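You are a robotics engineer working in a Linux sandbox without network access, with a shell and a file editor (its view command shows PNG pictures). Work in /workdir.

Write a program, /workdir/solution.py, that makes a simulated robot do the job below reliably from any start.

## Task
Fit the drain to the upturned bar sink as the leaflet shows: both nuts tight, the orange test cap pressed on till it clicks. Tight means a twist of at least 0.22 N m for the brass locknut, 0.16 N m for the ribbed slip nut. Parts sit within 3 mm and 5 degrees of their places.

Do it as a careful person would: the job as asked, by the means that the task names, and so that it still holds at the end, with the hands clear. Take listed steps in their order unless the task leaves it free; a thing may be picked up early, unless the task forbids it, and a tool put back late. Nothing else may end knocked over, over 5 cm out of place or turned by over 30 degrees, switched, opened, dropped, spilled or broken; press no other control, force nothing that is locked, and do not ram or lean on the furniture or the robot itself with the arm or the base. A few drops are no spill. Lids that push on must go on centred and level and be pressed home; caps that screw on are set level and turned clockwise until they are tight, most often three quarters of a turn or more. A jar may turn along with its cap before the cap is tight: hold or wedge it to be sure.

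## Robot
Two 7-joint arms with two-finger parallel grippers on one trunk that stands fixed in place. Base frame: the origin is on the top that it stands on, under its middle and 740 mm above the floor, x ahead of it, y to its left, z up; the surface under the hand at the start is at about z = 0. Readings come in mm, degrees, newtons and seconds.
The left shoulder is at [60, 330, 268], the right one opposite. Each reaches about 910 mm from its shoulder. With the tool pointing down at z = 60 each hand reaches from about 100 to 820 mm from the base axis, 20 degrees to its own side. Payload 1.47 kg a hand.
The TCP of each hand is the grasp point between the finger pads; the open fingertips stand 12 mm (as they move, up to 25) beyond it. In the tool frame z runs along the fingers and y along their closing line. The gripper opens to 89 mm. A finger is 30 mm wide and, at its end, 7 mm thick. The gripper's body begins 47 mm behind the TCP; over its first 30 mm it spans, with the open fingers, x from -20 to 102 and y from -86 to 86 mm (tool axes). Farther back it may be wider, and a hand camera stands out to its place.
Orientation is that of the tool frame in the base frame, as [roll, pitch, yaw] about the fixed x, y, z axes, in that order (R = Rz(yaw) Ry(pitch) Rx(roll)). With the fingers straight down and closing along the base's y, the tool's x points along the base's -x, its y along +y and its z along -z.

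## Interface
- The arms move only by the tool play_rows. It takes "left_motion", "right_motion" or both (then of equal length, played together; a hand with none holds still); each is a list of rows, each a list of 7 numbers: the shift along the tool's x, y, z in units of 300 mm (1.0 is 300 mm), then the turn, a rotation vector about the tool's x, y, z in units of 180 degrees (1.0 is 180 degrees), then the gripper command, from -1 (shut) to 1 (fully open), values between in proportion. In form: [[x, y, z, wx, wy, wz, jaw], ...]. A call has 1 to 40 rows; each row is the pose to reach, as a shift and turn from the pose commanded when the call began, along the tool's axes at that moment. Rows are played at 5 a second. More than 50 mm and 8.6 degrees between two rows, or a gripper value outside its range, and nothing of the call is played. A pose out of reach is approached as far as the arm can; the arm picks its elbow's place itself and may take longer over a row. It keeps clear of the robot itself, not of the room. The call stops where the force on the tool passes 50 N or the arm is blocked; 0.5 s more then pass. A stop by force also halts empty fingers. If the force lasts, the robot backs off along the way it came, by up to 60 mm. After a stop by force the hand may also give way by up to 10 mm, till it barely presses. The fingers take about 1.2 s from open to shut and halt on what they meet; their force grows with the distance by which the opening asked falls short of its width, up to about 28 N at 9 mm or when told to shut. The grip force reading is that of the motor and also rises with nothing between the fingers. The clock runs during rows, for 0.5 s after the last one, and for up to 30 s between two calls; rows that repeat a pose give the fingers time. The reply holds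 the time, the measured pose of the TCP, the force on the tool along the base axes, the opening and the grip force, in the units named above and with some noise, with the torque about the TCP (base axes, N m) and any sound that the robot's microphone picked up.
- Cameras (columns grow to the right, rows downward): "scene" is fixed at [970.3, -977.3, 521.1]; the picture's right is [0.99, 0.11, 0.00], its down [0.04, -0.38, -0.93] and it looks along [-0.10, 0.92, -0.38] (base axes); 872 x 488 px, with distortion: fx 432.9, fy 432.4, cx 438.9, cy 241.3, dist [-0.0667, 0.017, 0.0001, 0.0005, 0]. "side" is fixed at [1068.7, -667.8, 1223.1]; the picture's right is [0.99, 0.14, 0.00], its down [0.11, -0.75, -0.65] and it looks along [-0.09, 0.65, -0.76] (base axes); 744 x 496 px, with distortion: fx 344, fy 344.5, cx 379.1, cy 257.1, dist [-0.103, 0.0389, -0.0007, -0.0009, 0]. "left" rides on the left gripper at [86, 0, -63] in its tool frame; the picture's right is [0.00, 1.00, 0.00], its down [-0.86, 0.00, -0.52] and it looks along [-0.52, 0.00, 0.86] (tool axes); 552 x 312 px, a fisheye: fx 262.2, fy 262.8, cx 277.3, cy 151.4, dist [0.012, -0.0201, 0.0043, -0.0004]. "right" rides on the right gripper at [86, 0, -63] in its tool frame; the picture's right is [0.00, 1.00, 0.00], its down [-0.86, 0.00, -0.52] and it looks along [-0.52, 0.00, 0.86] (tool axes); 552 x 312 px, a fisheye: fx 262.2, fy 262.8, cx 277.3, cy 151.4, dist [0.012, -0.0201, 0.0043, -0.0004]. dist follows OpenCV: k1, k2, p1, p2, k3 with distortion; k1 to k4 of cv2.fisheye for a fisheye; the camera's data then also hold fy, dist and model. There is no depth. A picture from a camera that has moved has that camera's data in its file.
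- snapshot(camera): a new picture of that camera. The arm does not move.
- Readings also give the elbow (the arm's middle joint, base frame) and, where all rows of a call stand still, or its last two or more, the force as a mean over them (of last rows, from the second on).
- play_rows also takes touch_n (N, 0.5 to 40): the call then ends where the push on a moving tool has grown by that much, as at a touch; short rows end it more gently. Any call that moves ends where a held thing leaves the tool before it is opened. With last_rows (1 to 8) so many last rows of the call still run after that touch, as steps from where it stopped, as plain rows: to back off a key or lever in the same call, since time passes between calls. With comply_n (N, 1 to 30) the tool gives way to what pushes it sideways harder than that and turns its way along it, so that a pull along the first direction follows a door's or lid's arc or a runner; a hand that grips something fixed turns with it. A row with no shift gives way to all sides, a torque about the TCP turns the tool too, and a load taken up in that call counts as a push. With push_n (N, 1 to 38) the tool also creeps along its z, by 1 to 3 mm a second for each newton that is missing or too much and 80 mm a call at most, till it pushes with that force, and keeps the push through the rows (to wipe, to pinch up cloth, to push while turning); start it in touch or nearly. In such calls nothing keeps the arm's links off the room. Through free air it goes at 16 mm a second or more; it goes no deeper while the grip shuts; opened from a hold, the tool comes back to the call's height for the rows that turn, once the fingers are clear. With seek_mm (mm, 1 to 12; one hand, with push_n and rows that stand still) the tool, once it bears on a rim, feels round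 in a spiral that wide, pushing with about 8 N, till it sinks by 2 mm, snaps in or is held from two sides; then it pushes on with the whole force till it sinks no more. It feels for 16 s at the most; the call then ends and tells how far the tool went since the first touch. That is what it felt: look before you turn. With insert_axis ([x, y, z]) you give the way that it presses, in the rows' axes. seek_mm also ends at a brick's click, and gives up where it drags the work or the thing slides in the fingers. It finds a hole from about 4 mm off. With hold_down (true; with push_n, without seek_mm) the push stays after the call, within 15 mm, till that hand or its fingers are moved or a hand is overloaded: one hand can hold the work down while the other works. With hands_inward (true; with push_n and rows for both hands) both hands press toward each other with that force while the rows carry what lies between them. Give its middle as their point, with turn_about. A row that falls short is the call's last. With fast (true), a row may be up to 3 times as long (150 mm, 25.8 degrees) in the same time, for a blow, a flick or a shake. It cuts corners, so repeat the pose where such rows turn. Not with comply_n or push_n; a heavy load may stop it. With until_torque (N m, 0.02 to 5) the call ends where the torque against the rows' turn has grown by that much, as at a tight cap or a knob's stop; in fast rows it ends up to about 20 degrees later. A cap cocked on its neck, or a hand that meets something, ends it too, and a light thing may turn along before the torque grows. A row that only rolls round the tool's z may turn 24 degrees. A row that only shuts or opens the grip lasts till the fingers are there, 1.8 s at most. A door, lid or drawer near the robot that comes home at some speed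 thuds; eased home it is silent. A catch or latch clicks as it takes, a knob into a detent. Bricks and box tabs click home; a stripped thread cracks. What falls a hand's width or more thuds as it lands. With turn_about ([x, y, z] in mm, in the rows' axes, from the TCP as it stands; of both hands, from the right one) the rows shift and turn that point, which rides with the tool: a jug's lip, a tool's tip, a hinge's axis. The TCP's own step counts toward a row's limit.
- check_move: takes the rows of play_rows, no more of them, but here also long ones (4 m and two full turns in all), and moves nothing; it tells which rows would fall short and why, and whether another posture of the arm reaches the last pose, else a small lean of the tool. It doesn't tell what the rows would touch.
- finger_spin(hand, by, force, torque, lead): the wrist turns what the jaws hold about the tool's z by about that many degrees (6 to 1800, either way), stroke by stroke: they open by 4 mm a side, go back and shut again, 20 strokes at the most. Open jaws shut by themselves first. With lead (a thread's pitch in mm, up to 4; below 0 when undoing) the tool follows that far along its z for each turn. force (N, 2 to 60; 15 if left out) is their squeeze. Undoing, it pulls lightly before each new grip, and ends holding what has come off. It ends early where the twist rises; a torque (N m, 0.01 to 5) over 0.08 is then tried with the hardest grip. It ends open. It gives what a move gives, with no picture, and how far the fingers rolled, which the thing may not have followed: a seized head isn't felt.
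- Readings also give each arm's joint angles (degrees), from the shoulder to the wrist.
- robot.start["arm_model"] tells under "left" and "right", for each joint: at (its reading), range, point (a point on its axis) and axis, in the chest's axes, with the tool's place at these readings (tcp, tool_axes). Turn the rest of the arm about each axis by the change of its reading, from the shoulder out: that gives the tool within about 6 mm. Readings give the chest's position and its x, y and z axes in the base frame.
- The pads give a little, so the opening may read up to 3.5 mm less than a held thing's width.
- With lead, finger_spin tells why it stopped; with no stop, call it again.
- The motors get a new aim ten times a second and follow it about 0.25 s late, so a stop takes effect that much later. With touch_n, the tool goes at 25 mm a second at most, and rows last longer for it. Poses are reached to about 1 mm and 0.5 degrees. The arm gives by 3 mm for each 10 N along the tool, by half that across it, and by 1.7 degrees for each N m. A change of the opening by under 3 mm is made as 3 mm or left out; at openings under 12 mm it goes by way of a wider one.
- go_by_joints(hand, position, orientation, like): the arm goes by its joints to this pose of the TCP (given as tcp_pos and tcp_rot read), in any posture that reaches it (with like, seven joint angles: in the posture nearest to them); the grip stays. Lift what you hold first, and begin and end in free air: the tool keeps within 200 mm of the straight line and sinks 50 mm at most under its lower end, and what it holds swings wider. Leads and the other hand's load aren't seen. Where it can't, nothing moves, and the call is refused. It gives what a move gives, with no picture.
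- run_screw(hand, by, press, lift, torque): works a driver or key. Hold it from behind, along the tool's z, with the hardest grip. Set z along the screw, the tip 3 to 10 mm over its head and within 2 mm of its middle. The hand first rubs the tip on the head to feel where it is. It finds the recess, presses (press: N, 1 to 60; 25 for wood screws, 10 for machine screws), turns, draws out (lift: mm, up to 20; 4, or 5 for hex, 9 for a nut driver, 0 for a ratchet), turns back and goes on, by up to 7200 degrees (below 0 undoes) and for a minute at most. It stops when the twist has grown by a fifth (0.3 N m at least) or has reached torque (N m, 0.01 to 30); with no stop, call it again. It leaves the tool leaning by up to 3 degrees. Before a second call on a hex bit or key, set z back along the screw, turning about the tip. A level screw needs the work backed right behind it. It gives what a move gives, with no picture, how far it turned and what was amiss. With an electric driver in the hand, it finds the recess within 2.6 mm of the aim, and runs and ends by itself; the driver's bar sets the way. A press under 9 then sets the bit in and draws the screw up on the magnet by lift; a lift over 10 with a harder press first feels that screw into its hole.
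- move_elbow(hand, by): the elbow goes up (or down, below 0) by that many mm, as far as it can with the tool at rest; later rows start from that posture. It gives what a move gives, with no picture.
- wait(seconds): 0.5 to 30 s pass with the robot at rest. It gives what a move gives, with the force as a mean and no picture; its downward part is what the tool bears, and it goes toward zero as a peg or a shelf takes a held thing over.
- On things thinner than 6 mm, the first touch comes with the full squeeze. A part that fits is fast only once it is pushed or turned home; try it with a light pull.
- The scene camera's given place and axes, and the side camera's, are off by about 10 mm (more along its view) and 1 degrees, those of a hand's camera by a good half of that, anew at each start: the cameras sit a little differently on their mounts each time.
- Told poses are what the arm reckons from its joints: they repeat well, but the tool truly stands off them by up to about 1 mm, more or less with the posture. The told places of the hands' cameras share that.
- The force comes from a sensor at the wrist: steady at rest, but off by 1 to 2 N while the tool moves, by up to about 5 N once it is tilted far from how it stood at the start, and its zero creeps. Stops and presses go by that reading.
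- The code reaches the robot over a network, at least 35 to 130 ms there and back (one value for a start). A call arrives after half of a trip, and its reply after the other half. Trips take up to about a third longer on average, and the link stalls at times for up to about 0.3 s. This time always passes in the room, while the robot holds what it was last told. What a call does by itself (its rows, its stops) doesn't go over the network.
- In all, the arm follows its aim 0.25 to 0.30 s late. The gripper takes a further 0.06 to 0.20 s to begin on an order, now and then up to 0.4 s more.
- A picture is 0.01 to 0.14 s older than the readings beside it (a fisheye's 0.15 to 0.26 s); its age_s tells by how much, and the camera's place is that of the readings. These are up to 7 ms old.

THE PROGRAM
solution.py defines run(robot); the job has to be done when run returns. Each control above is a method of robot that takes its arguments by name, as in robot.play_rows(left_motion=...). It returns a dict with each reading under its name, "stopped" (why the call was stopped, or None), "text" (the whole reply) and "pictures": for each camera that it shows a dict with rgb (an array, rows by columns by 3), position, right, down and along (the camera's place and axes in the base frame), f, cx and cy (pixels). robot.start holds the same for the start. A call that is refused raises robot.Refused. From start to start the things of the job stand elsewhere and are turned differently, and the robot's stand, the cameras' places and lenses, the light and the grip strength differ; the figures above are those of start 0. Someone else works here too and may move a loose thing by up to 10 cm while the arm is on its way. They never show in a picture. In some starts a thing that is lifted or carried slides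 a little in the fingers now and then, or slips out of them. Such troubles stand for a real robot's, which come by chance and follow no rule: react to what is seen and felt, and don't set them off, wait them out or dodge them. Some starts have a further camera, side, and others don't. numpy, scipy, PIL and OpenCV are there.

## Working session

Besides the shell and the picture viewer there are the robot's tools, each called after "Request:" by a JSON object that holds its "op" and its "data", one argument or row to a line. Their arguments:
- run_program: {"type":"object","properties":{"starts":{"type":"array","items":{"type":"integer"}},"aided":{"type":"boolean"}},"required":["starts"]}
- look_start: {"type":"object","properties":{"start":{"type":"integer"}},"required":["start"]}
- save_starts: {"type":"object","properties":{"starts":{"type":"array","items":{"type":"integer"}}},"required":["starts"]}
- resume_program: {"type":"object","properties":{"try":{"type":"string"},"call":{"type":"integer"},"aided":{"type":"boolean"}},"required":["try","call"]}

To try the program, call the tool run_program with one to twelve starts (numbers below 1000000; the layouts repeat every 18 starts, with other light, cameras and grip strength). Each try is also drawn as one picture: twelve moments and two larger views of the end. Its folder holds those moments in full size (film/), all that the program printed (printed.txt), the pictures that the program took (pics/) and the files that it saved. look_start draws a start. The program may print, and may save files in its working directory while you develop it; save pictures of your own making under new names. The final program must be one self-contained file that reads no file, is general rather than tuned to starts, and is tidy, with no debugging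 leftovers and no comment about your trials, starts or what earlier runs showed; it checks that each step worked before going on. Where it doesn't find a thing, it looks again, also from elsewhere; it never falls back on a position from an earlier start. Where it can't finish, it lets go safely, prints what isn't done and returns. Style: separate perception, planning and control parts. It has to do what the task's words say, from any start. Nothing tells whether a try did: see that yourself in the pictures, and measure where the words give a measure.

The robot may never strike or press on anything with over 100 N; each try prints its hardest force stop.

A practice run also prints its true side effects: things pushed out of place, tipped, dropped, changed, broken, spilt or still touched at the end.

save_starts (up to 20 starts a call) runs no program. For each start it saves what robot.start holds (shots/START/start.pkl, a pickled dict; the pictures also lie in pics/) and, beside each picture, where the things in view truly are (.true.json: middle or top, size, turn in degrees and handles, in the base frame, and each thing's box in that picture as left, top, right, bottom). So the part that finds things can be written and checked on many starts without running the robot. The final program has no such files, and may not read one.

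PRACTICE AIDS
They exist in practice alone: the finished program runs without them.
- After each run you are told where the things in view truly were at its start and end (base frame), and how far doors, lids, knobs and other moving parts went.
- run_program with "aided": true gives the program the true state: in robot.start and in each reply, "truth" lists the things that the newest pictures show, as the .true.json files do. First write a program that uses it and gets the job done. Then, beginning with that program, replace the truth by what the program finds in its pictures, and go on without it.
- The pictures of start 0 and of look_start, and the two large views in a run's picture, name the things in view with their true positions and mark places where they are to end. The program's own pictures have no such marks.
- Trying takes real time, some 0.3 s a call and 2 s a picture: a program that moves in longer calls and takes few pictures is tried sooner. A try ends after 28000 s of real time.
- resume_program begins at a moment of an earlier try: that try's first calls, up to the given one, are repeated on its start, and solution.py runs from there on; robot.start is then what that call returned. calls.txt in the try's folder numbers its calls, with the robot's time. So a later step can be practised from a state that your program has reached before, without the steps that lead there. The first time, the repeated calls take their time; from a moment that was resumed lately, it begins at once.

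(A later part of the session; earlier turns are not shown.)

```bash
cd /workdir; (python dev/h6.py sight_again 025 026 027 > /tmp/a.txt 2>&1 & python dev/h6.py sight_held 025 026 027 SX=0.1 > /tmp/b.txt 2>&1; wait); cat /tmp/a.txt /tmp/b.txt
```

```text
Traceback (most recent call last):
  File "/workdir/dev/h6.py", line 12, in <module>
    p=[p for p in PARTS if l.split(mode+' ')[1].startswith(p.name)]; p=max(p,key=lambda p:len(p.name)); v=pic(run,w[1][1:]); n+=1
                                                                       ~~~^^^^^^^^^^^^^^^^^^^^^^^^^^^^
ValueError: max() iterable argument is empty
friction ring    n26 mean [ 0.2 -0.2  0.4  0.3] sd [0.9 0.8 0.7 0.4] min 1.61
locknut          n29 mean [ 0.2 -0.1  0.5  0.3] sd [0.7 0.8 0.6 0.3] min 1.64
tailpiece washer n24 mean [0.  0.3 0.4 0.1] sd [0.8 0.7 0.9 0.7] min 0.87
tailpiece        n32 mean [ 0.1 -0.1  0.7  0.4] sd [0.9 0.5 0.7 1. ] min 1.29
slip nut         n16 mean [-0.3  0.1  0.6  0.1] sd [1.4 0.7 1.4 0.5] min 1.49
test cap         n6 mean [-0.1 -0.2  1.   0.3] sd [0.9 0.8 0.7 0.2] min 1.27
5_0:41  nut [-2.5 -0.8  2.7] t1/1 s1.57 | 5_0:42  nut [-3.  -1.   3.5] t2/1 s1.52 | 5_0:43  nut [-3.4 -0.7  3.1] t2/1 s1.49 | 6_20:32 sher [0.4 0.1 0.4] t1/0 s0.87 | 6_25:43 iece [0.5 0.1 3.1] t1/2 s1.61 | 7_39:31 sher [-1.1 -0.1  2.7] t0/2 s1.46 | 7_43:46 sher [1.1 0.5 0.7] t0/0 s1.02 0.5s each
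```

```bash
cd /workdir && ls && ls dev src && wc -l src/*.py && cat src/a_geom.py src/b_parts.py
```

```text
dev
log.txt
pics
runs
shots
solution.py
src
start0
dev:
aid.py
aid2.py
arm.py
ba.py
bak
base.py
cam.py
ed.py
f1.py
f2.py
f3.py
f4.py
f5.py
f6.py
f7.py
fake.py
g1.py
g2.py
g3.py
g4.py
g5.py
g6.py
g7.py
g8.py
h1.py
h2.py
h3.py
h4.py
h5.py
h6.py
lib.py
mk.sh
mont.py
mount_l0.npy
mount_r0.npy
mounts.pkl
mp.py
mq.py
ov_arm.py
res.py
sum.py
t1.py
t2.py
t3.py
t4.py
trace.py
v.py
v1.py
v2.py
x1.py
x2.py
x3.py
x4.py
x5.py
x5lib.py
x6.py
x7.py
x8.py
x9.py

src:
a_geom.py
b_parts.py
c_view.py
c_workplace.py
c_x_find.py
c_y_close.py
d_kin.py
e_plan.py
f_grasp.py
g_arm.py
h_mover.py
i_scout.py
j_fitter.py
k_job.py
    60 src/a_geom.py
   260 src/b_parts.py
   186 src/c_view.py
    90 src/c_workplace.py
   102 src/c_x_find.py
   110 src/c_y_close.py
   242 src/d_kin.py
   190 src/e_plan.py
   196 src/f_grasp.py
   100 src/g_arm.py
   112 src/h_mover.py
   112 src/i_scout.py
   314 src/j_fitter.py
    83 src/k_job.py
  2157 total
import itertools
from dataclasses import dataclass, field, replace
from functools import cached_property

import cv2
import numpy as np
from scipy import ndimage
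from scipy.optimize import least_squares
from scipy.spatial.transform import Rotation

UP = np.array([0.0, 0.0, 1.0])


def vec(*values):
    return np.array(values, float)


def unit(v):
    return v / np.maximum(np.linalg.norm(v, axis=-1, keepdims=True), 1e-12)


def turn(axis, degrees=1.0):
    """Rotation about `axis` by its length times `degrees`."""
    return Rotation.from_rotvec(np.asarray(axis, float) * degrees, degrees=True).as_matrix()


def turn_between(start, end):
    """Rotation vector in degrees, in the base frame, from one orientation to another."""
    return Rotation.from_matrix(end @ np.swapaxes(start, -1, -2)).as_rotvec(degrees=True)


def heading(degrees):
    return vec(np.cos(np.radians(degrees)), np.sin(np.radians(degrees)), 0.0)


def bearing(v):
    return float(np.degrees(np.arctan2(v[1], v[0])))


def wrap(degrees, period=360.0):
    return (degrees + period / 2) % period - period / 2


def pointing_down(yaw):
    """Tool orientation with the fingers straight down and the camera on the side `yaw`."""
    return np.column_stack([heading(yaw), heading(yaw - 90.0), -UP])


def at_height(point, z):
    return vec(point[0], point[1], z)


def gap_xy(a, b):
    return float(np.hypot(a[0] - b[0], a[1] - b[1]))


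def frame_on(axis):
    """Orthonormal frame whose third column is `axis`."""
    side = unit(np.cross(vec(0, 1, 0) if abs(axis[1]) < 0.9 else vec(1, 0, 0), axis))
    return np.column_stack([side, np.cross(axis, side), axis])


class Shape:
    """A solid of revolution. The profile (radius, height) runs anticlockwise; `flats` makes the outside a polygon."""
    CELL = 0.2

    def __init__(self, profile, flats=0):
        self.profile, self.flats = np.array(profile, float), flats
        self.radius = self.profile[:, 0].max()
        self.low, self.high = self.profile[:, 1].min(), self.profile[:, 1].max()
        along = unit(np.roll(self.profile, -1, axis=0) - self.profile)
        self.normals = np.column_stack([along[:, 1], -along[:, 0]])
        self.section = np.zeros((int((self.high - self.low) / self.CELL) + 3, int(self.radius / self.CELL) + 3), np.uint8)
        cv2.fillPoly(self.section, [np.round((self.profile - (0, self.low)) / self.CELL + (0, 1)).astype(np.int32)], 1)
        self.section = ndimage.binary_erosion(self.section)

    def contains(self, points):
        column = np.hypot(points[..., 0], points[..., 1]) / self.CELL + 0.5
        row = (points[..., 2] - self.low) / self.CELL + 1.5
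        rows, columns = self.section.shape
        return self.section[np.clip(row, 0, rows - 1).astype(int), np.minimum(column, columns - 1).astype(int)]

    def hides(self, points, eye):
        """Whether the solid stands between each point and the eye, all in its own frame."""
        ray = unit(eye - points)
        middle = vec(0, 0, (self.low + self.high) / 2)
        reach = np.hypot(self.radius, (self.high - self.low) / 2)
        depths = np.sum((middle - points) * ray, axis=1)[:, None] + np.arange(-reach, reach, 0.9)
        return np.any(self.contains(points[:, None] + ray[:, None] * depths[..., None]) & (depths > 0.6), axis=1)

    def lowest(self, pose):
        return pose.centre[2] + np.min(self.profile[:, 1] * pose.axis[2] - self.profile[:, 0] * np.hypot(*pose.axis[:2]))

    def bounds(self, pose):
        half = vec(self.radius, self.radius, (self.high - self.low) / 2)
        return Block(pose.place(vec(0, 0, (self.high + self.low) / 2)), half, pose.axes, cylinder=True)

    def ring(self, radius, height, angles):
        """Points round the axis and the level directions that the surface faces there."""
        facing = angles
        if self.flats and radius == self.radius:
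            pitch = 2 * np.pi / self.flats
            facing = (np.floor(angles / pitch) + 0.5) * pitch
            radius = radius / np.cos(angles - facing)
        points = np.column_stack([radius * np.cos(angles), radius * np.sin(angles), np.full(len(angles), height)])
        return points, np.column_stack([np.cos(facing), np.sin(facing), np.zeros(len(angles))])

    def edges(self, eye):
        """Edges seen from the eye: points, tangents, and the outward direction where they end the silhouette."""
        found = []
        angles = np.radians(np.arange(3.75, 360, 7.5))
        for i, (radius, height) in enumerate(self.profile):
            if radius > 0:
                points, out = self.ring(radius, height, angles)
                before, after = (out * n[0] + UP * n[1] for n in self.normals[[i - 1, i]])
                seen = [np.sum((eye - points) * n, axis=1) > 0 for n in (before, after)]
                outward = (before + after) * (seen[0] != seen[1])[:, None]
                found.append([a[seen[0] | seen[1]] for a in (points, np.cross(UP, out), outward)])
            next_radius, next_height = self.profile[(i + 1) % len(self.profile)]
            distance = np.hypot(eye[0], eye[1])
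            if not self.flats and radius == next_radius and next_height - height > 4 and distance > 1.2 * radius:
                grazing = np.arctan2(eye[1], eye[0]) + np.arccos(radius / distance) * vec(-1, 1)
                for level in np.arange(height + 1.5, next_height - 1, 2.0):
                    points, out = self.ring(radius, level, grazing)
                    found.append([points, np.tile(UP, (2, 1)), out])
        points, tangents, outward = (np.vstack(column) for column in zip(*found))
        seen = ~self.hides(points, eye)
        return points[seen], tangents[seen], outward[seen]

    def surface(self, eye):
        """Points spread over the outer faces that the eye sees."""
        found = []
        angles = np.radians(np.arange(7.5, 360, 15))
        for a, b, normal in zip(self.profile, np.roll(self.profile, -1, axis=0), self.normals):
            count = int(np.linalg.norm(b - a) / 8) + 1
            if normal[0] > -0.5 and np.linalg.norm(b - a) > 1.9:
                for t in (np.arange(count) + 0.5) / count:
                    points, out = self.ring(*(a + (b - a) * t), angles)
                    found.append(points[np.sum(unit(eye - points) * (out * normal[0] + UP * normal[1]), axis=1) > 0.3])
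        points = np.vstack(found)
        return points[~self.hides(points, eye)]


@dataclass
class Pose:
    """Where a part is: its middle, and its axes as columns (the third points up once it is fitted)."""
    centre: np.ndarray
    axes: np.ndarray = field(default_factory=lambda: np.eye(3))

    @property
    def axis(self):
        return self.axes[:, 2]

    @property
    def tilt(self):
        return float(np.degrees(np.arccos(np.clip(self.axis[2], -1, 1))))

    def place(self, points):
        return points @ self.axes.T + self.centre

    def local(self, points):
        return (points - self.centre) @ self.axes

    def nudged(self, change, axes=np.eye(3)):
        """Shifted by the first three numbers and turned by the last three (degrees), both along the given axes."""
        return Pose(self.centre + axes @ change[:3], turn(axes @ change[3:6]) @ self.axes)

    def raised(self, height):
        return Pose(self.centre + height * UP, self.axes)

    def drawn_back(self, distance):
        return Pose(self.centre - distance * self.axis, self.axes)

    def reversed(self):
        """Turned end for end about the upright."""
        return Pose(self.centre, turn(UP, 180) @ self.axes)

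    def tilted_to(self, tilt):
        return Pose(self.centre, turn(heading(bearing(self.axis) + 90), tilt - self.tilt) @ self.axes)

    def within(self, frame):
        return Pose(frame.local(self.centre), frame.axes.T @ self.axes)

    def carried_by(self, frame):
        return Pose(frame.place(self.centre), frame.axes @ self.axes)


class Assembly:
    """Shapes that move as one, each with its pose in the assembly's frame."""

    def __init__(self, members):
        self.members = members

    def edges(self, eye):
        found = []
        for shape, pose in self.members:
            points, tangents, outward = shape.edges(pose.local(eye))
            points = pose.place(points)
            hidden = [other.hides(at.local(points), at.local(eye)) for other, at in self.members if other is not shape]
            seen = ~np.any([np.zeros(len(points)), *hidden], axis=0)
            found.append((points[seen], tangents[seen] @ pose.axes.T, outward[seen] @ pose.axes.T))
        return tuple(np.vstack(column) for column in zip(*found))


@dataclass
class Block:
    """An obstacle: a box, or an upright cylinder in that box, whose faces are pushed out by `radius`."""
    centre: np.ndarray
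    half: np.ndarray
    axes: np.ndarray = field(default_factory=lambda: np.eye(3))
    radius: float = 0.0
    cylinder: bool = False

    @staticmethod
    def capsule(a, b, radius):
        a, b = np.asarray(a, float), np.asarray(b, float)
        return Block((a + b) / 2, vec(0, 0, np.linalg.norm(b - a) / 2), frame_on(unit(b - a)), radius)

    def distance(self, points):
        local = np.abs((points - self.centre) @ self.axes)
        if self.cylinder:
            local[..., :2] = np.linalg.norm(local[..., :2], axis=-1, keepdims=True) * vec(1, 0)
        d = local - self.half
        return np.linalg.norm(np.maximum(d, 0.0), axis=-1) + np.minimum(d.max(axis=-1), 0.0) - self.radius

    def hides(self, points, eye):
        """Whether the line from the eye to each point passes through the block's bounding box."""
        start, rays, half = (eye - self.centre) @ self.axes, (points - eye) @ self.axes + 1e-9, self.half + self.radius
        near, far = (-np.sign(rays) * half - start) / rays, (np.sign(rays) * half - start) / rays
        return np.maximum(near.max(axis=-1), 0.0) < np.minimum(far.min(axis=-1), 1.0)


class Sheet:
    """A flat convex polygon, its corners anticlockwise from above, with points spread along its border."""

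    def __init__(self, corners, spacing):
        corners = np.array(corners, float)
        sides = list(zip(corners, np.roll(corners, -1, axis=0)))
        shares = [(np.arange(n) + 0.5) / n for n in (int(np.linalg.norm(b - a) / spacing) + 1 for a, b in sides)]
        self.points = np.vstack([a + (b - a) * t[:, None] for (a, b), t in zip(sides, shares)])
        self.tangents = np.vstack([np.tile(unit(b - a), (len(t), 1)) for (a, b), t in zip(sides, shares)])
        self.outward = np.cross(self.tangents, unit(np.cross(corners[1] - corners[0], corners[2] - corners[1])))

    def edges(self, eye):
        return self.points, self.tangents, self.outward


def fingertip(opening):
    """How far the fingertips stand beyond the TCP: they swing on 55 mm links."""
    return np.sqrt(55.0 ** 2 - (opening / 2 - 9.0) ** 2) - 30.0


def finger_balls(opening):
    """Centres (tool frame) and radii of spheres that fill the fingers and their links."""
    tip, balls = fingertip(opening), []
    for side, x in itertools.product((-1, 1), (-11, -4, 4, 11)):
        balls += [(x, side * (opening / 2 + r), tip - back, r) for back, r in ((3.5, 3.5), (9, 4), (15, 4.5), (22, 5), (30, 6), (40, 7))]
        balls += [(x / 2, side * (opening / 2 + out), tip - back, 12) for out, back in ((14, 50), (20, 64))]
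    balls = np.array(balls)
    return balls[:, :3], balls[:, 3]


def ring_shape(inner, outer, height, flats=0):
    return Shape([(inner, -height / 2), (outer, -height / 2), (outer, height / 2), (inner, height / 2)], flats)


@dataclass(eq=False)
class Part:
    name: str
    shape: Shape
    colour: str
    width: float          # across the fingers
    overlap: tuple        # how far the fingertips reach past the band: wanted, and at least
    release: tuple        # heights of its middle between which it may be let go on the spigot
    rest: float           # height of its middle once it has been let go there
    seat: float           # height of its middle once it is fitted
    band: float = 0.0     # where the pads hold it, above its middle
    offset: float = 0.0   # of the fingers from its axis, where it is taken by its wall
    flat: tuple = (0, 180)  # tilts at which it lies on a flat top


@dataclass
class Thread:
    """How a nut is screwed down."""
    twist: float    # N m that it is tightened to; well over what the job asks, since the reading is noisy
    enough: float   # N m that will do where the fingers slip or the sink turns along before that
    lean: float     # of the tool, to keep the palm off what stands above the nut
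    overlap: float  # how far the fingertips reach past the nut's middle
    strokes: tuple  # degrees that one stroke may turn, the best first
    pace: float     # degrees a row
    pitch: float = 2.15


LEAFLET_HALF, LEAFLET_HEIGHT, LEAFLET_BACK, LEAFLET_FRONT = 210.0, 265.0, -53.0, 96.0
LEAFLET = Sheet([(LEAFLET_FRONT, -LEAFLET_HALF, 0), (LEAFLET_FRONT, LEAFLET_HALF, 0),
                 (LEAFLET_BACK, LEAFLET_HALF, LEAFLET_HEIGHT), (LEAFLET_BACK, -LEAFLET_HALF, LEAFLET_HEIGHT)], 14)
BENCH_DEPTH, BENCH_WIDTH = 795.0, 1215.0
BENCH = Sheet([(0, 0, 0), (-BENCH_DEPTH, 0, 0), (-BENCH_DEPTH, -BENCH_WIDTH, 0), (0, -BENCH_WIDTH, 0)], 30)
SINK_RIM = Sheet([(135, -120, 2), (135, 120, 2), (120, 135, 2), (-120, 135, 2), (-135, 120, 2), (-135, -120, 2),
                  (-120, -135, 2), (120, -135, 2)], 22)
SPIGOT = Shape([(15.15, -43.7), (22.9, -40), (22.9, -24.3), (19.2, -20.3), (19.2, -11.9), (19.65, -11.9), (19.65, 0), (15.15, 0)])
SPIGOT_TOP, BOWL_TOP, BOWL_HALF, RIM_HALF = 140.0, 100.0, 115.0, 135.0
GASKET = Part("rubber gasket", ring_shape(23.6, 29.8, 4), "black", 11, (1.4, 0.3), (139, 150), 102, 102, offset=24.2)
FRICTION_RING = Part("friction ring", ring_shape(23.5, 29.8, 2), "red", 60, (4.0, 0.5), (107, 122), 105, 105)
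LOCKNUT = Part("locknut", ring_shape(23.05, 28.5, 10.8, flats=8), "brass", 57, (4.5, 0.0), (117, 124), 120.5, 111.5)
WASHER = Part("tailpiece washer", Shape([
    (10.8, -6.25), (13.7, -6.25), (13.7, -1.2), (19, -1.2), (19, 1.2), (13.7, 1.2), (13.7, 4.6), (12.3, 6.25), (10.8, 6.25)]),
    "white", 38, (3.5, 0.5), (139, 144), 141.25, 141.25)
TAILPIECE = Part("tailpiece", Shape([(14.5, -37.5), (18.9, -37.5), (18.9, -36.5), (15.75, -36.5), (15.75, 37.5), (14.5, 37.5)]),
                 "brass", 32, (14.0, -2.0), (177.5, 182.5), 180, 180, band=20, flat=(0, 92.4, 180))
SLIP_NUT = Part("slip nut", Shape([(22.2, -9.1), (23.7, -9.1), (23.7, 8.5), (16.45, 8.5), (16.45, 5.6), (22.2, 5.6)]),
                "white", 50, (5.5, -1.0), (150, 200), 149, 140)
CAP = Part("test cap", Shape([(16.5, -9.7), (19.75, -9.7), (19.75, 8.3), (18, 10.3), (0, 10.3), (0, 7.5), (16.5, 7.5)]),
           "orange", 39, (6.0, -2.0), (210, 217), 213, 212)
PARTS = [GASKET, FRICTION_RING, LOCKNUT, WASHER, TAILPIECE, SLIP_NUT, CAP]
THREADS = {LOCKNUT: Thread(0.42, 0.3, 0, 3.0, (270, 180, 90), 18), SLIP_NUT: Thread(0.34, 0.25, -38, 8.0, (120, 90, 60), 6)}
RINGS, RAIL_TOP, BOARD_TOP = PARTS[:3], 21.0, 9.0
LEVELS = (0.0, BOARD_TOP, RAIL_TOP, BOWL_TOP)
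BOARD_HALF, PEGS, PEG_HALF = vec(85, 95, BOARD_TOP), (vec(-40, -48, 0), vec(40, 48, 0)), vec(15, 15, 29)
BOARD = Sheet([BOARD_HALF * (x, y, 1) for x, y in ((1, -1), (1, 1), (-1, 1), (-1, -1))], 10)
```

```bash
cd /workdir && cat src/d_kin.py src/e_plan.py src/f_grasp.py
```

```text
# Capsules round the right arm's links at zero joint angles: link, two ends (from the shoulder), radius.
LINK_CAPSULES = [
    (0, (0, 30, 0), (0, 85, 0), 48), (1, (0, 85, 0), (0, 85, 85), 47), (1, (0, 85, 85), (0, 0, 110), 48),
    (1, (0, 0, 110), (0, 0, 200), 46), (2, (0, 0, 200), (52, 0, 293), 46), (2, (52, 0, 293), (52, -75, 293), 45),
    (3, (52, -75, 293), (-15, -75, 360), 43), (3, (-15, -75, 360), (-25, 0, 385), 43),
    (3, (-25, 0, 385), (-25, 0, 476), 42), (4, (-25, 0, 476), (-25, -55, 570), 41),
    (4, (-25, -55, 570), (-25, -55, 635), 41), (5, (-25, 0, 635), (-101, 0, 635), 41),
    (5, (-101, 0, 635), (-101, 0, 732), 41)]
# Capsules round the hand in the tool frame: body, knuckles, camera, its bracket, the box opposite.
HAND_CAPSULES = [
    ((0, 0, -150), (0, 0, -88), 42), ((0, -68, -62), (0, 68, -62), 19), ((88, -12, -66), (88, 12, -66), 20),
    ((40, 0, -100), (85, 0, -75), 15), ((-45, 0, -105), (-45, 0, -85), 22)]
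# Capsules round the open fingers and what they may hold; these count only on the way through free air.
FINGER_CAPSULES = [((0, -55, -45), (0, -48, 8), 16), ((0, 55, -45), (0, 48, 8), 16), ((0, 0, 10), (0, 0, 30), 32)]
JOINT_MARGIN = 9.0
JOINT_SWEEP = vec(1, 1, 0.8, 0.8, 0.4, 0.4, 0.2)


def balls_along(a, b, radius):
    return np.linspace(a, b, int(np.linalg.norm(np.subtract(b, a)) / (0.7 * radius)) + 2)


class Kinematics:
    """One arm's chain of joints and the spheres that enclose it; postures are rows of seven angles."""

    def __init__(self, start, hand):
        model = start["arm_model"][hand]
        origin, chest = np.array(start["chest position"], float), np.array(start["chest axes"], float).T
        self.points = np.array(model["point"], float) @ chest.T + origin
        self.axes = unit(np.array(model["axis"], float)) @ chest.T
        self.limits = np.array(model["range"], float) + vec(JOINT_MARGIN, -JOINT_MARGIN)
        rot, shift = (a[0] for a in self.frames(-np.array([model["at"]], float)))
        self.points = np.einsum("jab,jb->ja", rot, self.points) + shift
        self.axes = np.einsum("jab,jb->ja", rot, self.axes)
        self.tcp = rot[6] @ (chest @ model["tcp"] + origin) + shift[6]
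        self.tool = Rotation.from_matrix(rot[6] @ chest @ np.array(model["tool_axes"], float).T).as_matrix()
        self.shoulder = self.points[0]
        mirror = vec(1, 1 if hand == "right" else -1, 1)
        self.capsules = [(link, self.shoulder + mirror * a, self.shoulder + mirror * b, r) for link, a, b, r in LINK_CAPSULES]
        self.capsules += [(6, self.tcp + self.tool @ a, self.tcp + self.tool @ b, r) for a, b, r in HAND_CAPSULES + FINGER_CAPSULES]
        balls = [(link, centre, r) for link, a, b, r in self.capsules for centre in balls_along(a, b, r)]
        self.ball_link, self.ball_centre, self.ball_radius = (np.array(column) for column in zip(*balls))
        self.finger_ball_count = sum(len(balls_along(*capsule)) for capsule in FINGER_CAPSULES)
        self.column = Block.capsule(at_height(self.shoulder, 0), self.shoulder, 55)

    def frames(self, postures):
        count = len(postures)
        rot, shift = np.empty((count, 7, 3, 3)), np.empty((count, 7, 3))
        r, s = np.tile(np.eye(3), (count, 1, 1)), np.zeros((count, 3))
        for j in range(7):
            k = np.cross(np.eye(3), self.axes[j])
            angle = np.radians(postures[:, j])[:, None, None]
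            step = np.eye(3) + np.sin(angle) * k + (1 - np.cos(angle)) * (k @ k)
            s = s + np.einsum("nab,nb->na", r, self.points[j] - step @ self.points[j])
            r = r @ step
            rot[:, j], shift[:, j] = r, s
        return rot, shift

    def pose(self, posture):
        rot, shift = self.frames(np.atleast_2d(posture))
        return Pose(rot[0, 6] @ self.tcp + shift[0, 6], rot[0, 6] @ self.tool)

    def step_to(self, postures, tool):
        """One least-motion step of each posture towards a tool pose, and the error (mm) before it."""
        rot, shift = self.frames(postures)
        tcp = rot[:, 6] @ self.tcp + shift[:, 6]
        error = np.hstack([(tool.centre - tcp) / 1000, np.radians(turn_between(rot[:, 6] @ self.tool, tool.axes))])
        axes = np.einsum("njab,jb->nja", rot, self.axes)
        levers = (tcp[:, None] - np.einsum("njab,jb->nja", rot, self.points) - shift) / 1000
        jacobian = np.concatenate([np.cross(axes, levers), axes], axis=2)
        gram = np.swapaxes(jacobian, 1, 2) @ jacobian + 1e-5 * np.eye(6)
        step = np.degrees((jacobian @ np.linalg.solve(gram, error[..., None]))[..., 0])
        step /= np.maximum(np.abs(step).max(axis=1, keepdims=True) / 25.0, 1.0)
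        return postures + step, np.linalg.norm(error * vec(1000, 1000, 1000, 200, 200, 200), axis=1)

    def in_range(self, postures):
        return np.all((postures > self.limits[:, 0]) & (postures < self.limits[:, 1]), axis=-1)

    def may_reach(self, tool):
        return np.linalg.norm(tool.centre - 269 * tool.axis - self.shoulder) < 725

    def postures_for(self, tool):
        """A spread of elbow-up postures that all put the tool at this pose."""
        sign = self.axes[0, 2]
        aim = bearing(tool.centre - 269 * tool.axis - self.shoulder)
        wrist = wrap(sign * (aim - bearing(np.cross(tool.axes[:, 1], -UP))))
        seeds = np.array([(first, lean, wrap(sign * aim - first), 110, 0, 70, wrist)
                          for first in range(-165, 166, 15) for lean in (-45, -15, 15, 45)], float)
        for _ in range(14):
            seeds, error = self.step_to(seeds, tool)
        seeds = wrap(seeds)
        seeds = seeds[(error < 0.5) & self.in_range(seeds) & (seeds[:, 3] > 30) & (np.abs(seeds[:, 4]) < 120)]
        return seeds[np.unique(np.round(seeds[:, :3] / 7), axis=0, return_index=True)[1]]

    def follow(self, postures, start, end):
        """The postures (steps by starts by joints) that rows between two poses lead through, and which arrive."""
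        trail, good = [], np.ones(len(postures), bool)
        for tool in poses_between(start, end, 25, 10):
            for _ in range(3):
                postures, error = self.step_to(postures, tool)
            good &= (error < 1.0) & np.all((postures > self.limits[:, 0] - 4) & (postures < self.limits[:, 1] + 4), axis=1)
            trail.append(postures)
        return np.array(trail), good

    def balls(self, postures):
        rot, shift = self.frames(postures)
        return np.einsum("nsab,sb->nsa", rot[:, self.ball_link], self.ball_centre) + shift[:, self.ball_link]

    def blocks(self, posture, margin=15.0):
        """This arm as obstacles for the other one."""
        rot, shift = (a[0] for a in self.frames(np.array([posture], float)))
        return [self.column] + [Block.capsule(rot[j] @ a + shift[j], rot[j] @ b + shift[j], r + margin)
                                for j, a, b, r in self.capsules]

    def gaps(self, postures, blocks, fingers=True):
        """For each posture, its gap to the arm's own base and to each of the blocks."""
        used = slice(None if fingers else -self.finger_ball_count)
        balls, radii, links = self.balls(postures)[:, used], self.ball_radius[used], self.ball_link[used]
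        low, high = balls.min(axis=0), balls.max(axis=0)
        gaps = np.full((len(postures), len(blocks) + 1), 100.0)
        for i, block in enumerate(blocks):
            extent = np.abs(block.axes) @ block.half + block.radius + 100.0
            close = np.all((block.centre + extent > low) & (block.centre - extent < high), axis=1)
            if close.any():
                gaps[:, i] = (block.distance(balls[:, close]) - radii[close]).min(axis=1)
        far, near = links >= 4, links <= 1
        squares = np.sum(balls ** 2, axis=2)
        own = np.sqrt(squares[:, far, None] + squares[:, None, near] - 2 * balls[:, far] @ np.swapaxes(balls[:, near], 1, 2))
        own = np.minimum((own - radii[near]).min(axis=2), self.column.distance(balls[:, far])) - radii[far] - 10.0
        gaps[:, -1] = own.min(axis=1)
        return np.minimum(gaps, 100.0)

    def shoulder_room(self, start, blocks):
        """A test for postures: whether the upper arm can get to them from the start without squeezing past a block."""
        def cell_of(postures):
            return tuple(np.round((postures[..., :2] + (180, 120)) / 3).astype(int).T)

        balls, radii = self.upper_arm
        free = np.min([(block.distance(balls) - radii).min(axis=1) for block in blocks], axis=0).reshape(121, 81) > 13
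        nearest = ndimage.distance_transform_edt(~free, return_distances=False, return_indices=True)
        regions = ndimage.label(free)[0]
        own = regions == regions[tuple(nearest[(slice(None), *cell_of(start))])]
        return lambda postures: own[cell_of(postures)]

    @cached_property
    def upper_arm(self):
        """Centres and radii of the upper arm's spheres, for the first two joints in steps of three degrees."""
        postures = np.array([(first, second, 0, 0, 0, 0, 0) for first in range(-180, 181, 3) for second in range(-120, 121, 3)], float)
        return self.balls(postures)[:, self.ball_link <= 1], self.ball_radius[self.ball_link <= 1]

    def clearance(self, postures, blocks, fingers=True):
        return self.gaps(postures, blocks, fingers).min(axis=1)


def poses_between(start, end, step, degrees):
    """Evenly spaced tool poses after `start` up to `end`, on a straight line."""
    change = np.concatenate([end.centre - start.centre, turn_between(start.axes, end.axes)])
    count = int(max(np.linalg.norm(change[:3]) / step, np.linalg.norm(change[3:]) / degrees)) + 1
    return [start.nudged(change * (i + 1) / count) for i in range(count)]


def joint_line(a, b):
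    return a + (b - a) * np.linspace(0, 1, int(np.abs(b - a).max() / 2.5) + 2)[:, None]


def find_route(kin, start, goal, blocks, margin, tries=1500):
    """Postures from start to goal whose joint-space segments keep the margin, or None (RRT-connect)."""
    ends = np.array([start, goal])
    allowance = np.minimum(kin.clearance(ends, blocks) - 1.0, margin)

    def clear_count(line):
        away = np.abs(line[:, None] - ends).max(axis=2)
        need = np.minimum((allowance + 0.6 * np.maximum(away - 3.0, 0.0)).min(axis=1), margin)
        bad = np.flatnonzero(kin.clearance(line, blocks) < need)
        return bad[0] if len(bad) else len(line)

    def is_clear(a, b):
        line = joint_line(a, b)
        return clear_count(line) == len(line)

    def grow(tree, target):
        nodes = np.array([node for node, _ in tree])
        parent = int(np.argmin(((nodes - target) ** 2) @ vec(4, 4, 2, 2, 0.5, 0.5, 0.1)))
        line = joint_line(nodes[parent], target)
        count = clear_count(line)
        if count < len(line) and count < 4:
            return None
        tree.append((line[-1] if count == len(line) else line[count - 2], parent))
        return count == len(line)

    def trace(tree):
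        index, nodes = len(tree) - 1, []
        while index is not None:
            node, index = tree[index]
            nodes.append(node)
        return nodes

    if is_clear(start, goal):
        return [goal]
    random = np.random.default_rng(1)
    trees = [(start, None)], [(goal, None)]
    for attempt in range(tries):
        first, second = trees[attempt % 2], trees[1 - attempt % 2]
        seed = first[random.integers(len(first))][0] if random.random() < 0.6 else start + (goal - start) * random.random()
        target = np.clip(seed + random.normal(size=7) * vec(30, 18, 35, 20, 20, 20, 20), *kin.limits.T)
        if grow(first, target) is not None and grow(second, first[-1][0]):
            route = trace(trees[0])[::-1] + trace(trees[1])[1:]
            break
    else:
        return None
    for _ in range(120):
        if len(route) < 3:
            break
        i, j = np.sort(random.choice(len(route) - 1, 2, replace=False))
        a, b = (route[k] + (route[k + 1] - route[k]) * random.random() for k in (i, j))
        if is_clear(a, b):
            route = route[:i + 1] + [a, b] + route[j + 1:]
    short, i = [], 0
    while i < len(route) - 1:
        i = next(j for j in range(len(route) - 1, i, -1) if j == i + 1 or is_clear(route[i], route[j]))
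        short.append(route[i])
    return short


def evenly_spaced(route, count):
    lengths = np.concatenate([[0], np.cumsum(np.linalg.norm(np.diff(route, axis=0) * JOINT_SWEEP, axis=1) + 1e-6)])
    return np.column_stack([np.interp(np.linspace(0, lengths[-1], count), lengths, joint) for joint in np.transpose(route)])


def widen(kin, route, blocks, count=33, rounds=120):
    """The route, pushed away from the blocks like an elastic band."""
    route = evenly_spaced(route, count)
    smoothing = np.linalg.inv(np.eye(count - 2) * 5 - 2 * np.eye(count - 2, k=1) - 2 * np.eye(count - 2, k=-1))
    for pace in np.linspace(2.0, 0.2, rounds):
        probes = route[1:-1, None] + np.vstack([np.zeros(7), 0.3 * np.eye(7)])
        gaps = kin.gaps(probes.reshape(-1, 7), blocks).reshape(count - 2, 8, -1)
        urge = np.exp(-np.maximum(gaps[:, :1], 5.0) / 9.0)
        push = np.sum((gaps[:, 1:] - gaps[:, :1]) / 0.3 * urge, axis=2) + 0.02 * np.diff(route, 2, axis=0)
        step = smoothing @ push / JOINT_SWEEP
        route[1:-1] = np.clip(route[1:-1] + pace * step / max(np.abs(step).max(), 0.2), *kin.limits.T)
        route = evenly_spaced(route, count)
    return route


class Setback(Exception):
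    """A step did not work out; it may be tried again."""


def leaflet_face(leaflet):
    """Frame at the middle of the leaflet's top edge: y along that edge, z down the slope."""
    down = unit(vec(LEAFLET_FRONT - LEAFLET_BACK, 0, -LEAFLET_HEIGHT))
    return Pose(vec(LEAFLET_BACK, 0, LEAFLET_HEIGHT), frame_on(down)).carried_by(leaflet)


@dataclass
class Cell:
    """What has been seen of the workplace."""
    bench: Pose = None    # front left corner of the top; x points out at the front
    leaflet: Pose = None  # middle of its footprint; x points the way it faces
    sink: Pose = None     # middle of the spigot's top
    board: Pose = None    # middle of the footprint of the board with the two pegs
    loose: dict = field(default_factory=dict)
    fitted: dict = field(default_factory=dict)
    unhooked: bool = False
    rail_passed: bool = False

    def stack(self):
        """The spigot and what is on it, as (shape, pose), lowest first."""
        return [(SPIGOT, self.sink)] + [(part.shape, pose) for part, pose in self.fitted.items()]

    def stack_top(self):
        return max(pose.centre[2] + shape.high for shape, pose in self.stack())

    def centre_on_stack(self, part, height):
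        self.fitted[part] = Pose(at_height(self.sink.centre, height), turn(UP, bearing(self.fitted[part].axes[:, 0])))

    def rests_well(self, part):
        """Whether the part lies level round the spigot, no higher than it does when let go there."""
        pose = self.fitted[part]
        return part.seat - 2.8 < pose.centre[2] < part.rest + 2.8 and pose.tilt < 6 and gap_xy(pose.centre, self.sink.centre) < 3
< truncated lines 281-344 >
....bowl(15), column] + self.part_blocks()


def hand_gap(tool, opening, blocks):
    """Smallest gap between the hand, with the fingers this far open, and the blocks."""
    centres, radii = finger_balls(opening)
    for a, b, radius in HAND_CAPSULES:
        balls = balls_along(a, b, radius)
        centres, radii = np.vstack([centres, balls]), np.append(radii, [radius] * len(balls))
    return min((block.distance(tool.place(centres)) - radii).min() for block in blocks)


@dataclass
class Option:
    """One way to do a step: the first pose is reached through free air, the others by straight moves."""
    cost: float
    poses: list
    scope: float = 0.0  # of a grasp: mm that the hand may stop short; of a wrench: degrees in a stroke


@dataclass
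class Plan:
    cost: float
    arm: object
    posture: np.ndarray
    option: Option


class Planner:
    """Chooses arm, posture and route so that nothing but the fingers comes near anything."""
    SAFE_GAP, GOOD_GAP = 12.0, 40.0

    def __init__(self, cell, arms):
        self.cell, self.arms = cell, arms

    def blocks_for(self, arm, leaflet=True):
        others = [block for other in self.arms if other is not arm for block in other.kin.blocks(other.posture)]
        return self.cell.solid_blocks(leaflet) + others

    def gaps_along(self, arm, postures, poses, blocks):
        """For each posture at the first pose: the arm's least gap on straight moves through the rest."""
        gaps = arm.kin.clearance(postures, blocks, fingers=False)
        for start, end in zip(poses, poses[1:]):
            trail, good = arm.kin.follow(postures, start, end)
            along = arm.kin.clearance(trail.reshape(-1, 7), blocks, fingers=False).reshape(len(trail), -1)
            gaps, postures = np.where(good, np.minimum(gaps, along.min(axis=0)), -100.0), trail[-1]
        return gaps

    def rate(self, arm, option, blocks, in_room):
        """The best posture for an option, as a plan, or None."""
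        if not all(arm.kin.may_reach(pose) for pose in option.poses):
            return None
        postures = arm.kin.postures_for(option.poses[0])
        if len(postures):
            postures = postures[(arm.kin.clearance(postures, blocks) > self.SAFE_GAP) & in_room(postures)]
        if not len(postures):
            return None
        gaps = self.gaps_along(arm, postures, option.poses, blocks)
        postures, gaps = postures[gaps > self.SAFE_GAP], gaps[gaps > self.SAFE_GAP]
        if not len(postures):
            return None
        ways = np.linspace(arm.posture, postures, 10)[1:-1]
        way_gaps = arm.kin.clearance(ways.reshape(-1, 7), blocks).reshape(len(ways), -1).min(axis=0)
        costs = (option.cost + 0.6 * np.maximum(self.GOOD_GAP - gaps, 0) + np.clip(15 - way_gaps, 0, 30)
                 + 0.1 * np.maximum(50 - postures[:, 3], 0) + 0.03 * np.abs(postures[:, 4])
                 + np.abs(postures - arm.posture) @ vec(0.03, 0.03, 0.02, 0.0, 0.02, 0.0, 0.01))
        return Plan(costs.min(), arm, postures[np.argmin(costs)], option)

    def choose(self, options, arms, leaflet=True, accept=None, keep_off=()):
        """Workable plans, the best first. An arm that is in the way is expected to make room."""
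        blocks, plans = self.cell.solid_blocks(leaflet) + list(keep_off), []
        fixed = self.cell.room_blocks() + self.cell.leaflet_blocks()
        rooms = [arm.kin.shoulder_room(arm.posture, fixed) for arm in arms]
        for option in sorted(options, key=lambda o: o.cost):
            if len(plans) > 2 and option.cost + 3.0 > min(plan.cost for plan in plans):
                break
            for arm, in_room in zip(arms, rooms):
                plan = self.rate(arm, option, blocks + [other.kin.column for other in self.arms if other is not arm], in_room)
                if plan and (accept is None or accept(arm, option)):
                    plans.append(plan)
        return sorted(plans, key=lambda plan: plan.cost)

    def route(self, arm, posture):
        blocks = self.blocks_for(arm) + self.cell.air_blocks()
        for margin, tries in ((30, 150), (20, 400), (12, 800), (7, 1500)):
            route = find_route(arm.kin, arm.posture, posture, blocks, margin, tries)
            if route:
                return route
        return None


PRE_OPEN, PINCH_OPENING, TAMP_OPENING = 15.0, 40.0, 50.0
STANDOFFS = (115.0, 50.0)
PALM = 47.0
STROKE_RESERVE = 30.0
SLANTS = ((50, 0), (58, 2), (42, 4), (68, 10), (90, 40), (79, 42), (110, 44), (130, 48))
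STEEPEST_SLANT = 74.0  # a tube that is held more squarely than this is laid down and taken again
CAMERA_PLACE, CAMERA_AXIS = vec(86, 0, -63), unit(vec(-0.52, 0, 0.86))


def leaning(yaw, lean):
    """Tool orientation with the camera on the side `yaw`, and the fingers tipped towards that side by `lean`."""
    return pointing_down(yaw) @ turn((0, lean, 0))


def view_options(target, distance, yaw, lean, freedom=30):
    """Tool poses from which the hand's camera has the target in the middle, as near to the given view as may be."""
    options = []
    for turned, tipped, nearer in itertools.product(range(-freedom, freedom + 1, 15), (0, -12, 12, 24), (0, 0.12)):
        axes = leaning(yaw + turned, lean + tipped)
        tool = Pose(target - axes @ (CAMERA_PLACE + distance * (1 - nearer) * CAMERA_AXIS), axes)
        options.append(Option(0.3 * abs(turned) + 0.5 * abs(tipped) + 60 * nearer, [tool]))
    return options


def floor_under(part, pose):
    """Height that the fingertips may go down to beside a part; beside the rings' rails that is their board."""
    level = min(LEVELS, key=lambda height: abs(height - part.shape.lowest(pose)))
    return BOARD_TOP if level == RAIL_TOP else level


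def grasp_pose(part, pose, axes, floor):
    """Tool pose that holds the part with this orientation, and how far the fingertips then reach past its band."""
    band = pose.place(vec(0, 0, part.band))
    corner = 15.0 * abs(axes[2, 0]) + (part.width / 2 + 7) * abs(axes[2, 1])
    overlap = min(part.overlap[0], (band[2] - corner - floor - (0.0 if part in RINGS else 1.5)) / -axes[2, 2])
    return Pose(band - axes[:, 2] * (fingertip(part.squeeze or part.width) - overlap), axes), overlap


def lying_orientations(pose, slants):
    """Tool orientations that close across a lying tube, at the given angles to its axis, each with what it costs."""
    side = unit(np.cross(UP, pose.axis))
    for (slant, cost), flip in itertools.product(slants, (1, -1)):
        down = turn(side, -slant) @ -pose.axis
        yield np.column_stack([np.cross(flip * side, down), flip * side, down]), cost


def upright_orientations(cell, part, pose, across):
    """Tool orientations whose closing line is square to the part's axis, each with what it costs.

    `across` is the bearing at which the fingers had best close, if there is one.
    """
    if part.shape.flats:
        yaws = bearing(pose.axes[:, 0]) + 22.5 + np.arange(0, 360, 45)
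    else:
        yaws = np.arange(0, 360, 15) + (bearing((cell.board or cell.bench).axes[:, 0]) if across is None else across)
    for yaw, lean in itertools.product(yaws, (0, 12, -12, 24, -24, 36, -36)):
        closing = unit(np.cross(-pose.axis, heading(yaw)))
        axes = np.column_stack([np.cross(closing, -pose.axis), closing, -pose.axis]) @ turn((0, lean, 0))
        askew = 0.0 if across is None else abs(wrap(yaw - 90 - across, 180))
        if axes[2, 2] < -0.72 and askew < 28:
            yield axes, 0.9 * abs(lean) + 0.6 * askew + 40 * abs(closing[2])


def grasp_options(cell, part, across=None, failed=()):
    """Ways to take a loose part; those like the tool poses that have failed cost more."""
    pose, blocks, options = cell.loose[part], [cell.bowl(), *cell.part_blocks(but=part)], []
    if gap_xy(pose.centre, cell.sink.centre) > 12:
        blocks += [shape.bounds(at) for shape, at in cell.stack()]
    lowest = floor_under(part, pose)
    for axes, cost in lying_orientations(pose, SLANTS) if pose.tilt > 60 else upright_orientations(cell, part, pose, across):
        for floor in sorted({lowest, max(lowest, BOARD_TOP)}):
            tool, overlap = grasp_pose(part, pose, axes, floor)
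            poses = [tool.drawn_back(distance) for distance in STANDOFFS] + [tool]
            near = blocks + (cell.board_blocks() if floor < BOARD_TOP else [])
            gap = min(hand_gap(at, part.width + PRE_OPEN, near) for at in (poses[1], tool.drawn_back(25), tool))
            repeats = sum((axes[:, 1] @ other.axes[:, 1]) ** 4 for other in failed if gap_xy(other.centre, tool.centre) < 25)
            if overlap >= part.overlap[1] and gap > 1.5:
                options.append(Option(cost + max(15 - gap, 0) + 15 * (floor > lowest) + 40 * repeats, poses, overlap - part.overlap[1]))
                break
    return options


def lay_down_options(cell, held, origin):
    """Ways to lay the tube on the bare bench near where it was taken, turned to any side."""
    lying, options = held.carried_by(origin), []
    rest = lying.centre[2] - TAILPIECE.shape.lowest(lying)
    for offset, angle in itertools.product(disc(150, 37), range(0, 360, 30)):
        pose = Pose(at_height(lying.centre + offset, rest), turn(UP, angle) @ lying.axes)
        if cell.is_free(pose.place(np.outer((-25, 0, 25), UP)), 42):
            tool = Pose(np.zeros(3)).within(held).carried_by(pose)
            options.append(Option(np.linalg.norm(offset) / 8, [tool.raised(110), tool.raised(15), tool]))
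    return options


def tool_holding(held, centre, yaw):
    """Tool pose that puts a part, held at `held` in the tool frame, upright at `centre`; the fingers close along yaw - 90."""
    side = unit(vec(0, 1, 0) - held.axis * held.axis[1])
    axes = turn(UP, yaw) @ np.array([np.cross(held.axis, side), -side, held.axis])
    return Pose(centre - axes @ held.centre, axes)


def lowering(cell, part, held, target, yaw):
    """Tool poses that bring a held part down on the stack: high enough to see, just over the top, and at the lowest."""
    top = cell.stack_top()
    over, near, down = (tool_holding(held, at_height(target, z), yaw) for z in (top - part.shape.low + 60, top - part.shape.low + 8, part.release[0]))
    palm = down.centre[2] + (PALM - 5) * -down.axis[2] - 20 * abs(down.axes[2, 0])
    return [over, near, down.raised(max(top - palm, 0.0) if part is SLIP_NUT else 0.0)]


def vantage(part, held, tool, point):
    """The nearest pose behind the given one from which the hand's camera sees the point past the held part."""
    back = -unit(at_height(tool.axis, 0))
    for distance in range(0, 200, 15):
        at = Pose(tool.centre + distance * back, tool.axes)
        hidden = part.shape.bounds(held.carried_by(at)).hides(point, at.place(CAMERA_PLACE))
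        if not hidden and unit(at.local(point) - CAMERA_PLACE) @ CAMERA_AXIS > 0.9:
            return Pose(at.centre + min(distance, 25) * back, at.axes)
    return tool


def place_options(cell, part, held):
    """Ways to put a held part on the stack. Their poses: where to look from, then those of the lowering."""
    top, options = at_height(cell.sink.centre, cell.stack_top()), []
    for yaw in range(0, 360, 30):
        poses = lowering(cell, part, held, top, yaw)
        if 180 - held.tilt < STEEPEST_SLANT and hand_gap(poses[-1], part.width, [cell.bowl()]) > 0:
            options.append(Option(0.0, [vantage(part, held, poses[0], top), *poses]))
    return options


def wrench_pose(part, nut, yaw):
    """Tool pose whose fingers hold a nut on the spigot."""
    thread = THREADS[part]
    axes = leaning(yaw, thread.lean)
    return Pose(nut - axes[:, 2] * (fingertip(part.width) - thread.overlap), axes)


def wrench_options(part, pose):
    """Ways to reach a nut and to turn it through a stroke. Their poses: far, near, holding, and along the stroke."""
    yaws = bearing(pose.axes[:, 0]) + 22.5 + np.arange(0, 360, 45) if part.shape.flats else np.arange(0, 360, 20)
    options = []
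    for (rank, stroke), yaw in itertools.product(enumerate(THREADS[part].strokes), yaws):
        arc = [wrench_pose(part, pose.centre, yaw - angle) for angle in np.arange(0, stroke + STROKE_RESERVE + 1, 30)]
        options.append(Option(12.0 * rank, [arc[0].drawn_back(100).raised(50), arc[0].drawn_back(55), *arc], stroke))
    return options


def press_options(top):
    """Shut fingertips straight down on a point: high above it, just above it, and pressing."""
    return [Option(0.0, [Pose(top + UP * (fingertip(0) + rise), pointing_down(yaw)) for rise in (70, 6, -15)]) for yaw in range(0, 360, 30)]


def tamp_options(cell, part):
    """Fingertips astride the spigot, one over the high side of a ring that is hung up: above it, near it, and down."""
    pose, tip, options = cell.fitted[part], fingertip(TAMP_OPENING), []
    for askew in range(0, 360, 30):
        axes = pointing_down(bearing(pose.axis) + 90 + askew)
        heights = (SPIGOT_TOP + 45, SPIGOT_TOP + 5, part.rest + part.shape.high - 1)
        options.append(Option(0.4 * abs(wrap(askew, 180)), [Pose(at_height(cell.sink.centre, z + tip), axes) for z in heights]))
    return options


def pinch_options(leaflet, shift):
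    """Ways to pinch the leaflet's top edge and to slide it along that edge."""
    face, options = leaflet_face(leaflet), []
    for along, side, swing in itertools.product((-40, -100, -160), (90, -90), (0, 20, -20, 40, -40)):
        axes = face.axes @ turn(UP, side) @ turn((0, swing, 0))
        tool = Pose(face.place(vec(0, along, 18)) - fingertip(0) * axes[:, 2], axes)
        options.append(Option(0.15 * abs(swing), [tool.drawn_back(90), tool, Pose(tool.centre + shift, axes)]))
    return options


def is_hooked(cell, kin, posture):
    """Whether the arm reaches forward over the rod behind the bench, with its elbow behind it and well short of its free end."""
    rod = cell.rail(300.0)
    elbow = (kin.balls(posture[None])[0, kin.ball_link == 2][-1] - rod.centre) @ rod.axes
    return kin.clearance(posture[None], [rod])[0] < 0 and elbow[0] < 0 and elbow[1] > 70 - rod.half[1]


def unhooking(posture):
    """Postures that lead the left arm's elbow round the rod's free end, leaning back while the shoulder swings."""
    return np.array([posture, (min(posture[0], 0), -58, 0, 120, 0, 70, 0.8 * posture[6]), (-72, -70, 0, 103, 0, 64, 0.4 * posture[6]),
                     (-105, -67, 15, 102, 0, 62, 0.2 * posture[6]), (-110, -40, 70, 105, 10, 62, 0), (-125, -22, 120, 105, 15, 60, 0)])


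def leaflet_shift(cell, kin, route):
    """The least slide of the leaflet along its edge that takes it out of the route's way."""
    postures = evenly_spaced(route, 80)
    for distance in range(0, 200, 10):
        shift = -distance * cell.leaflet.axes[:, 1]
        moved = replace(cell, leaflet=Pose(cell.leaflet.centre + shift, cell.leaflet.axes))
        if kin.gaps(postures, moved.leaflet_blocks())[:, :-1].min() > 18:
            return shift
    raise Setback("the leaflet cannot be moved out of the left arm's way")
```

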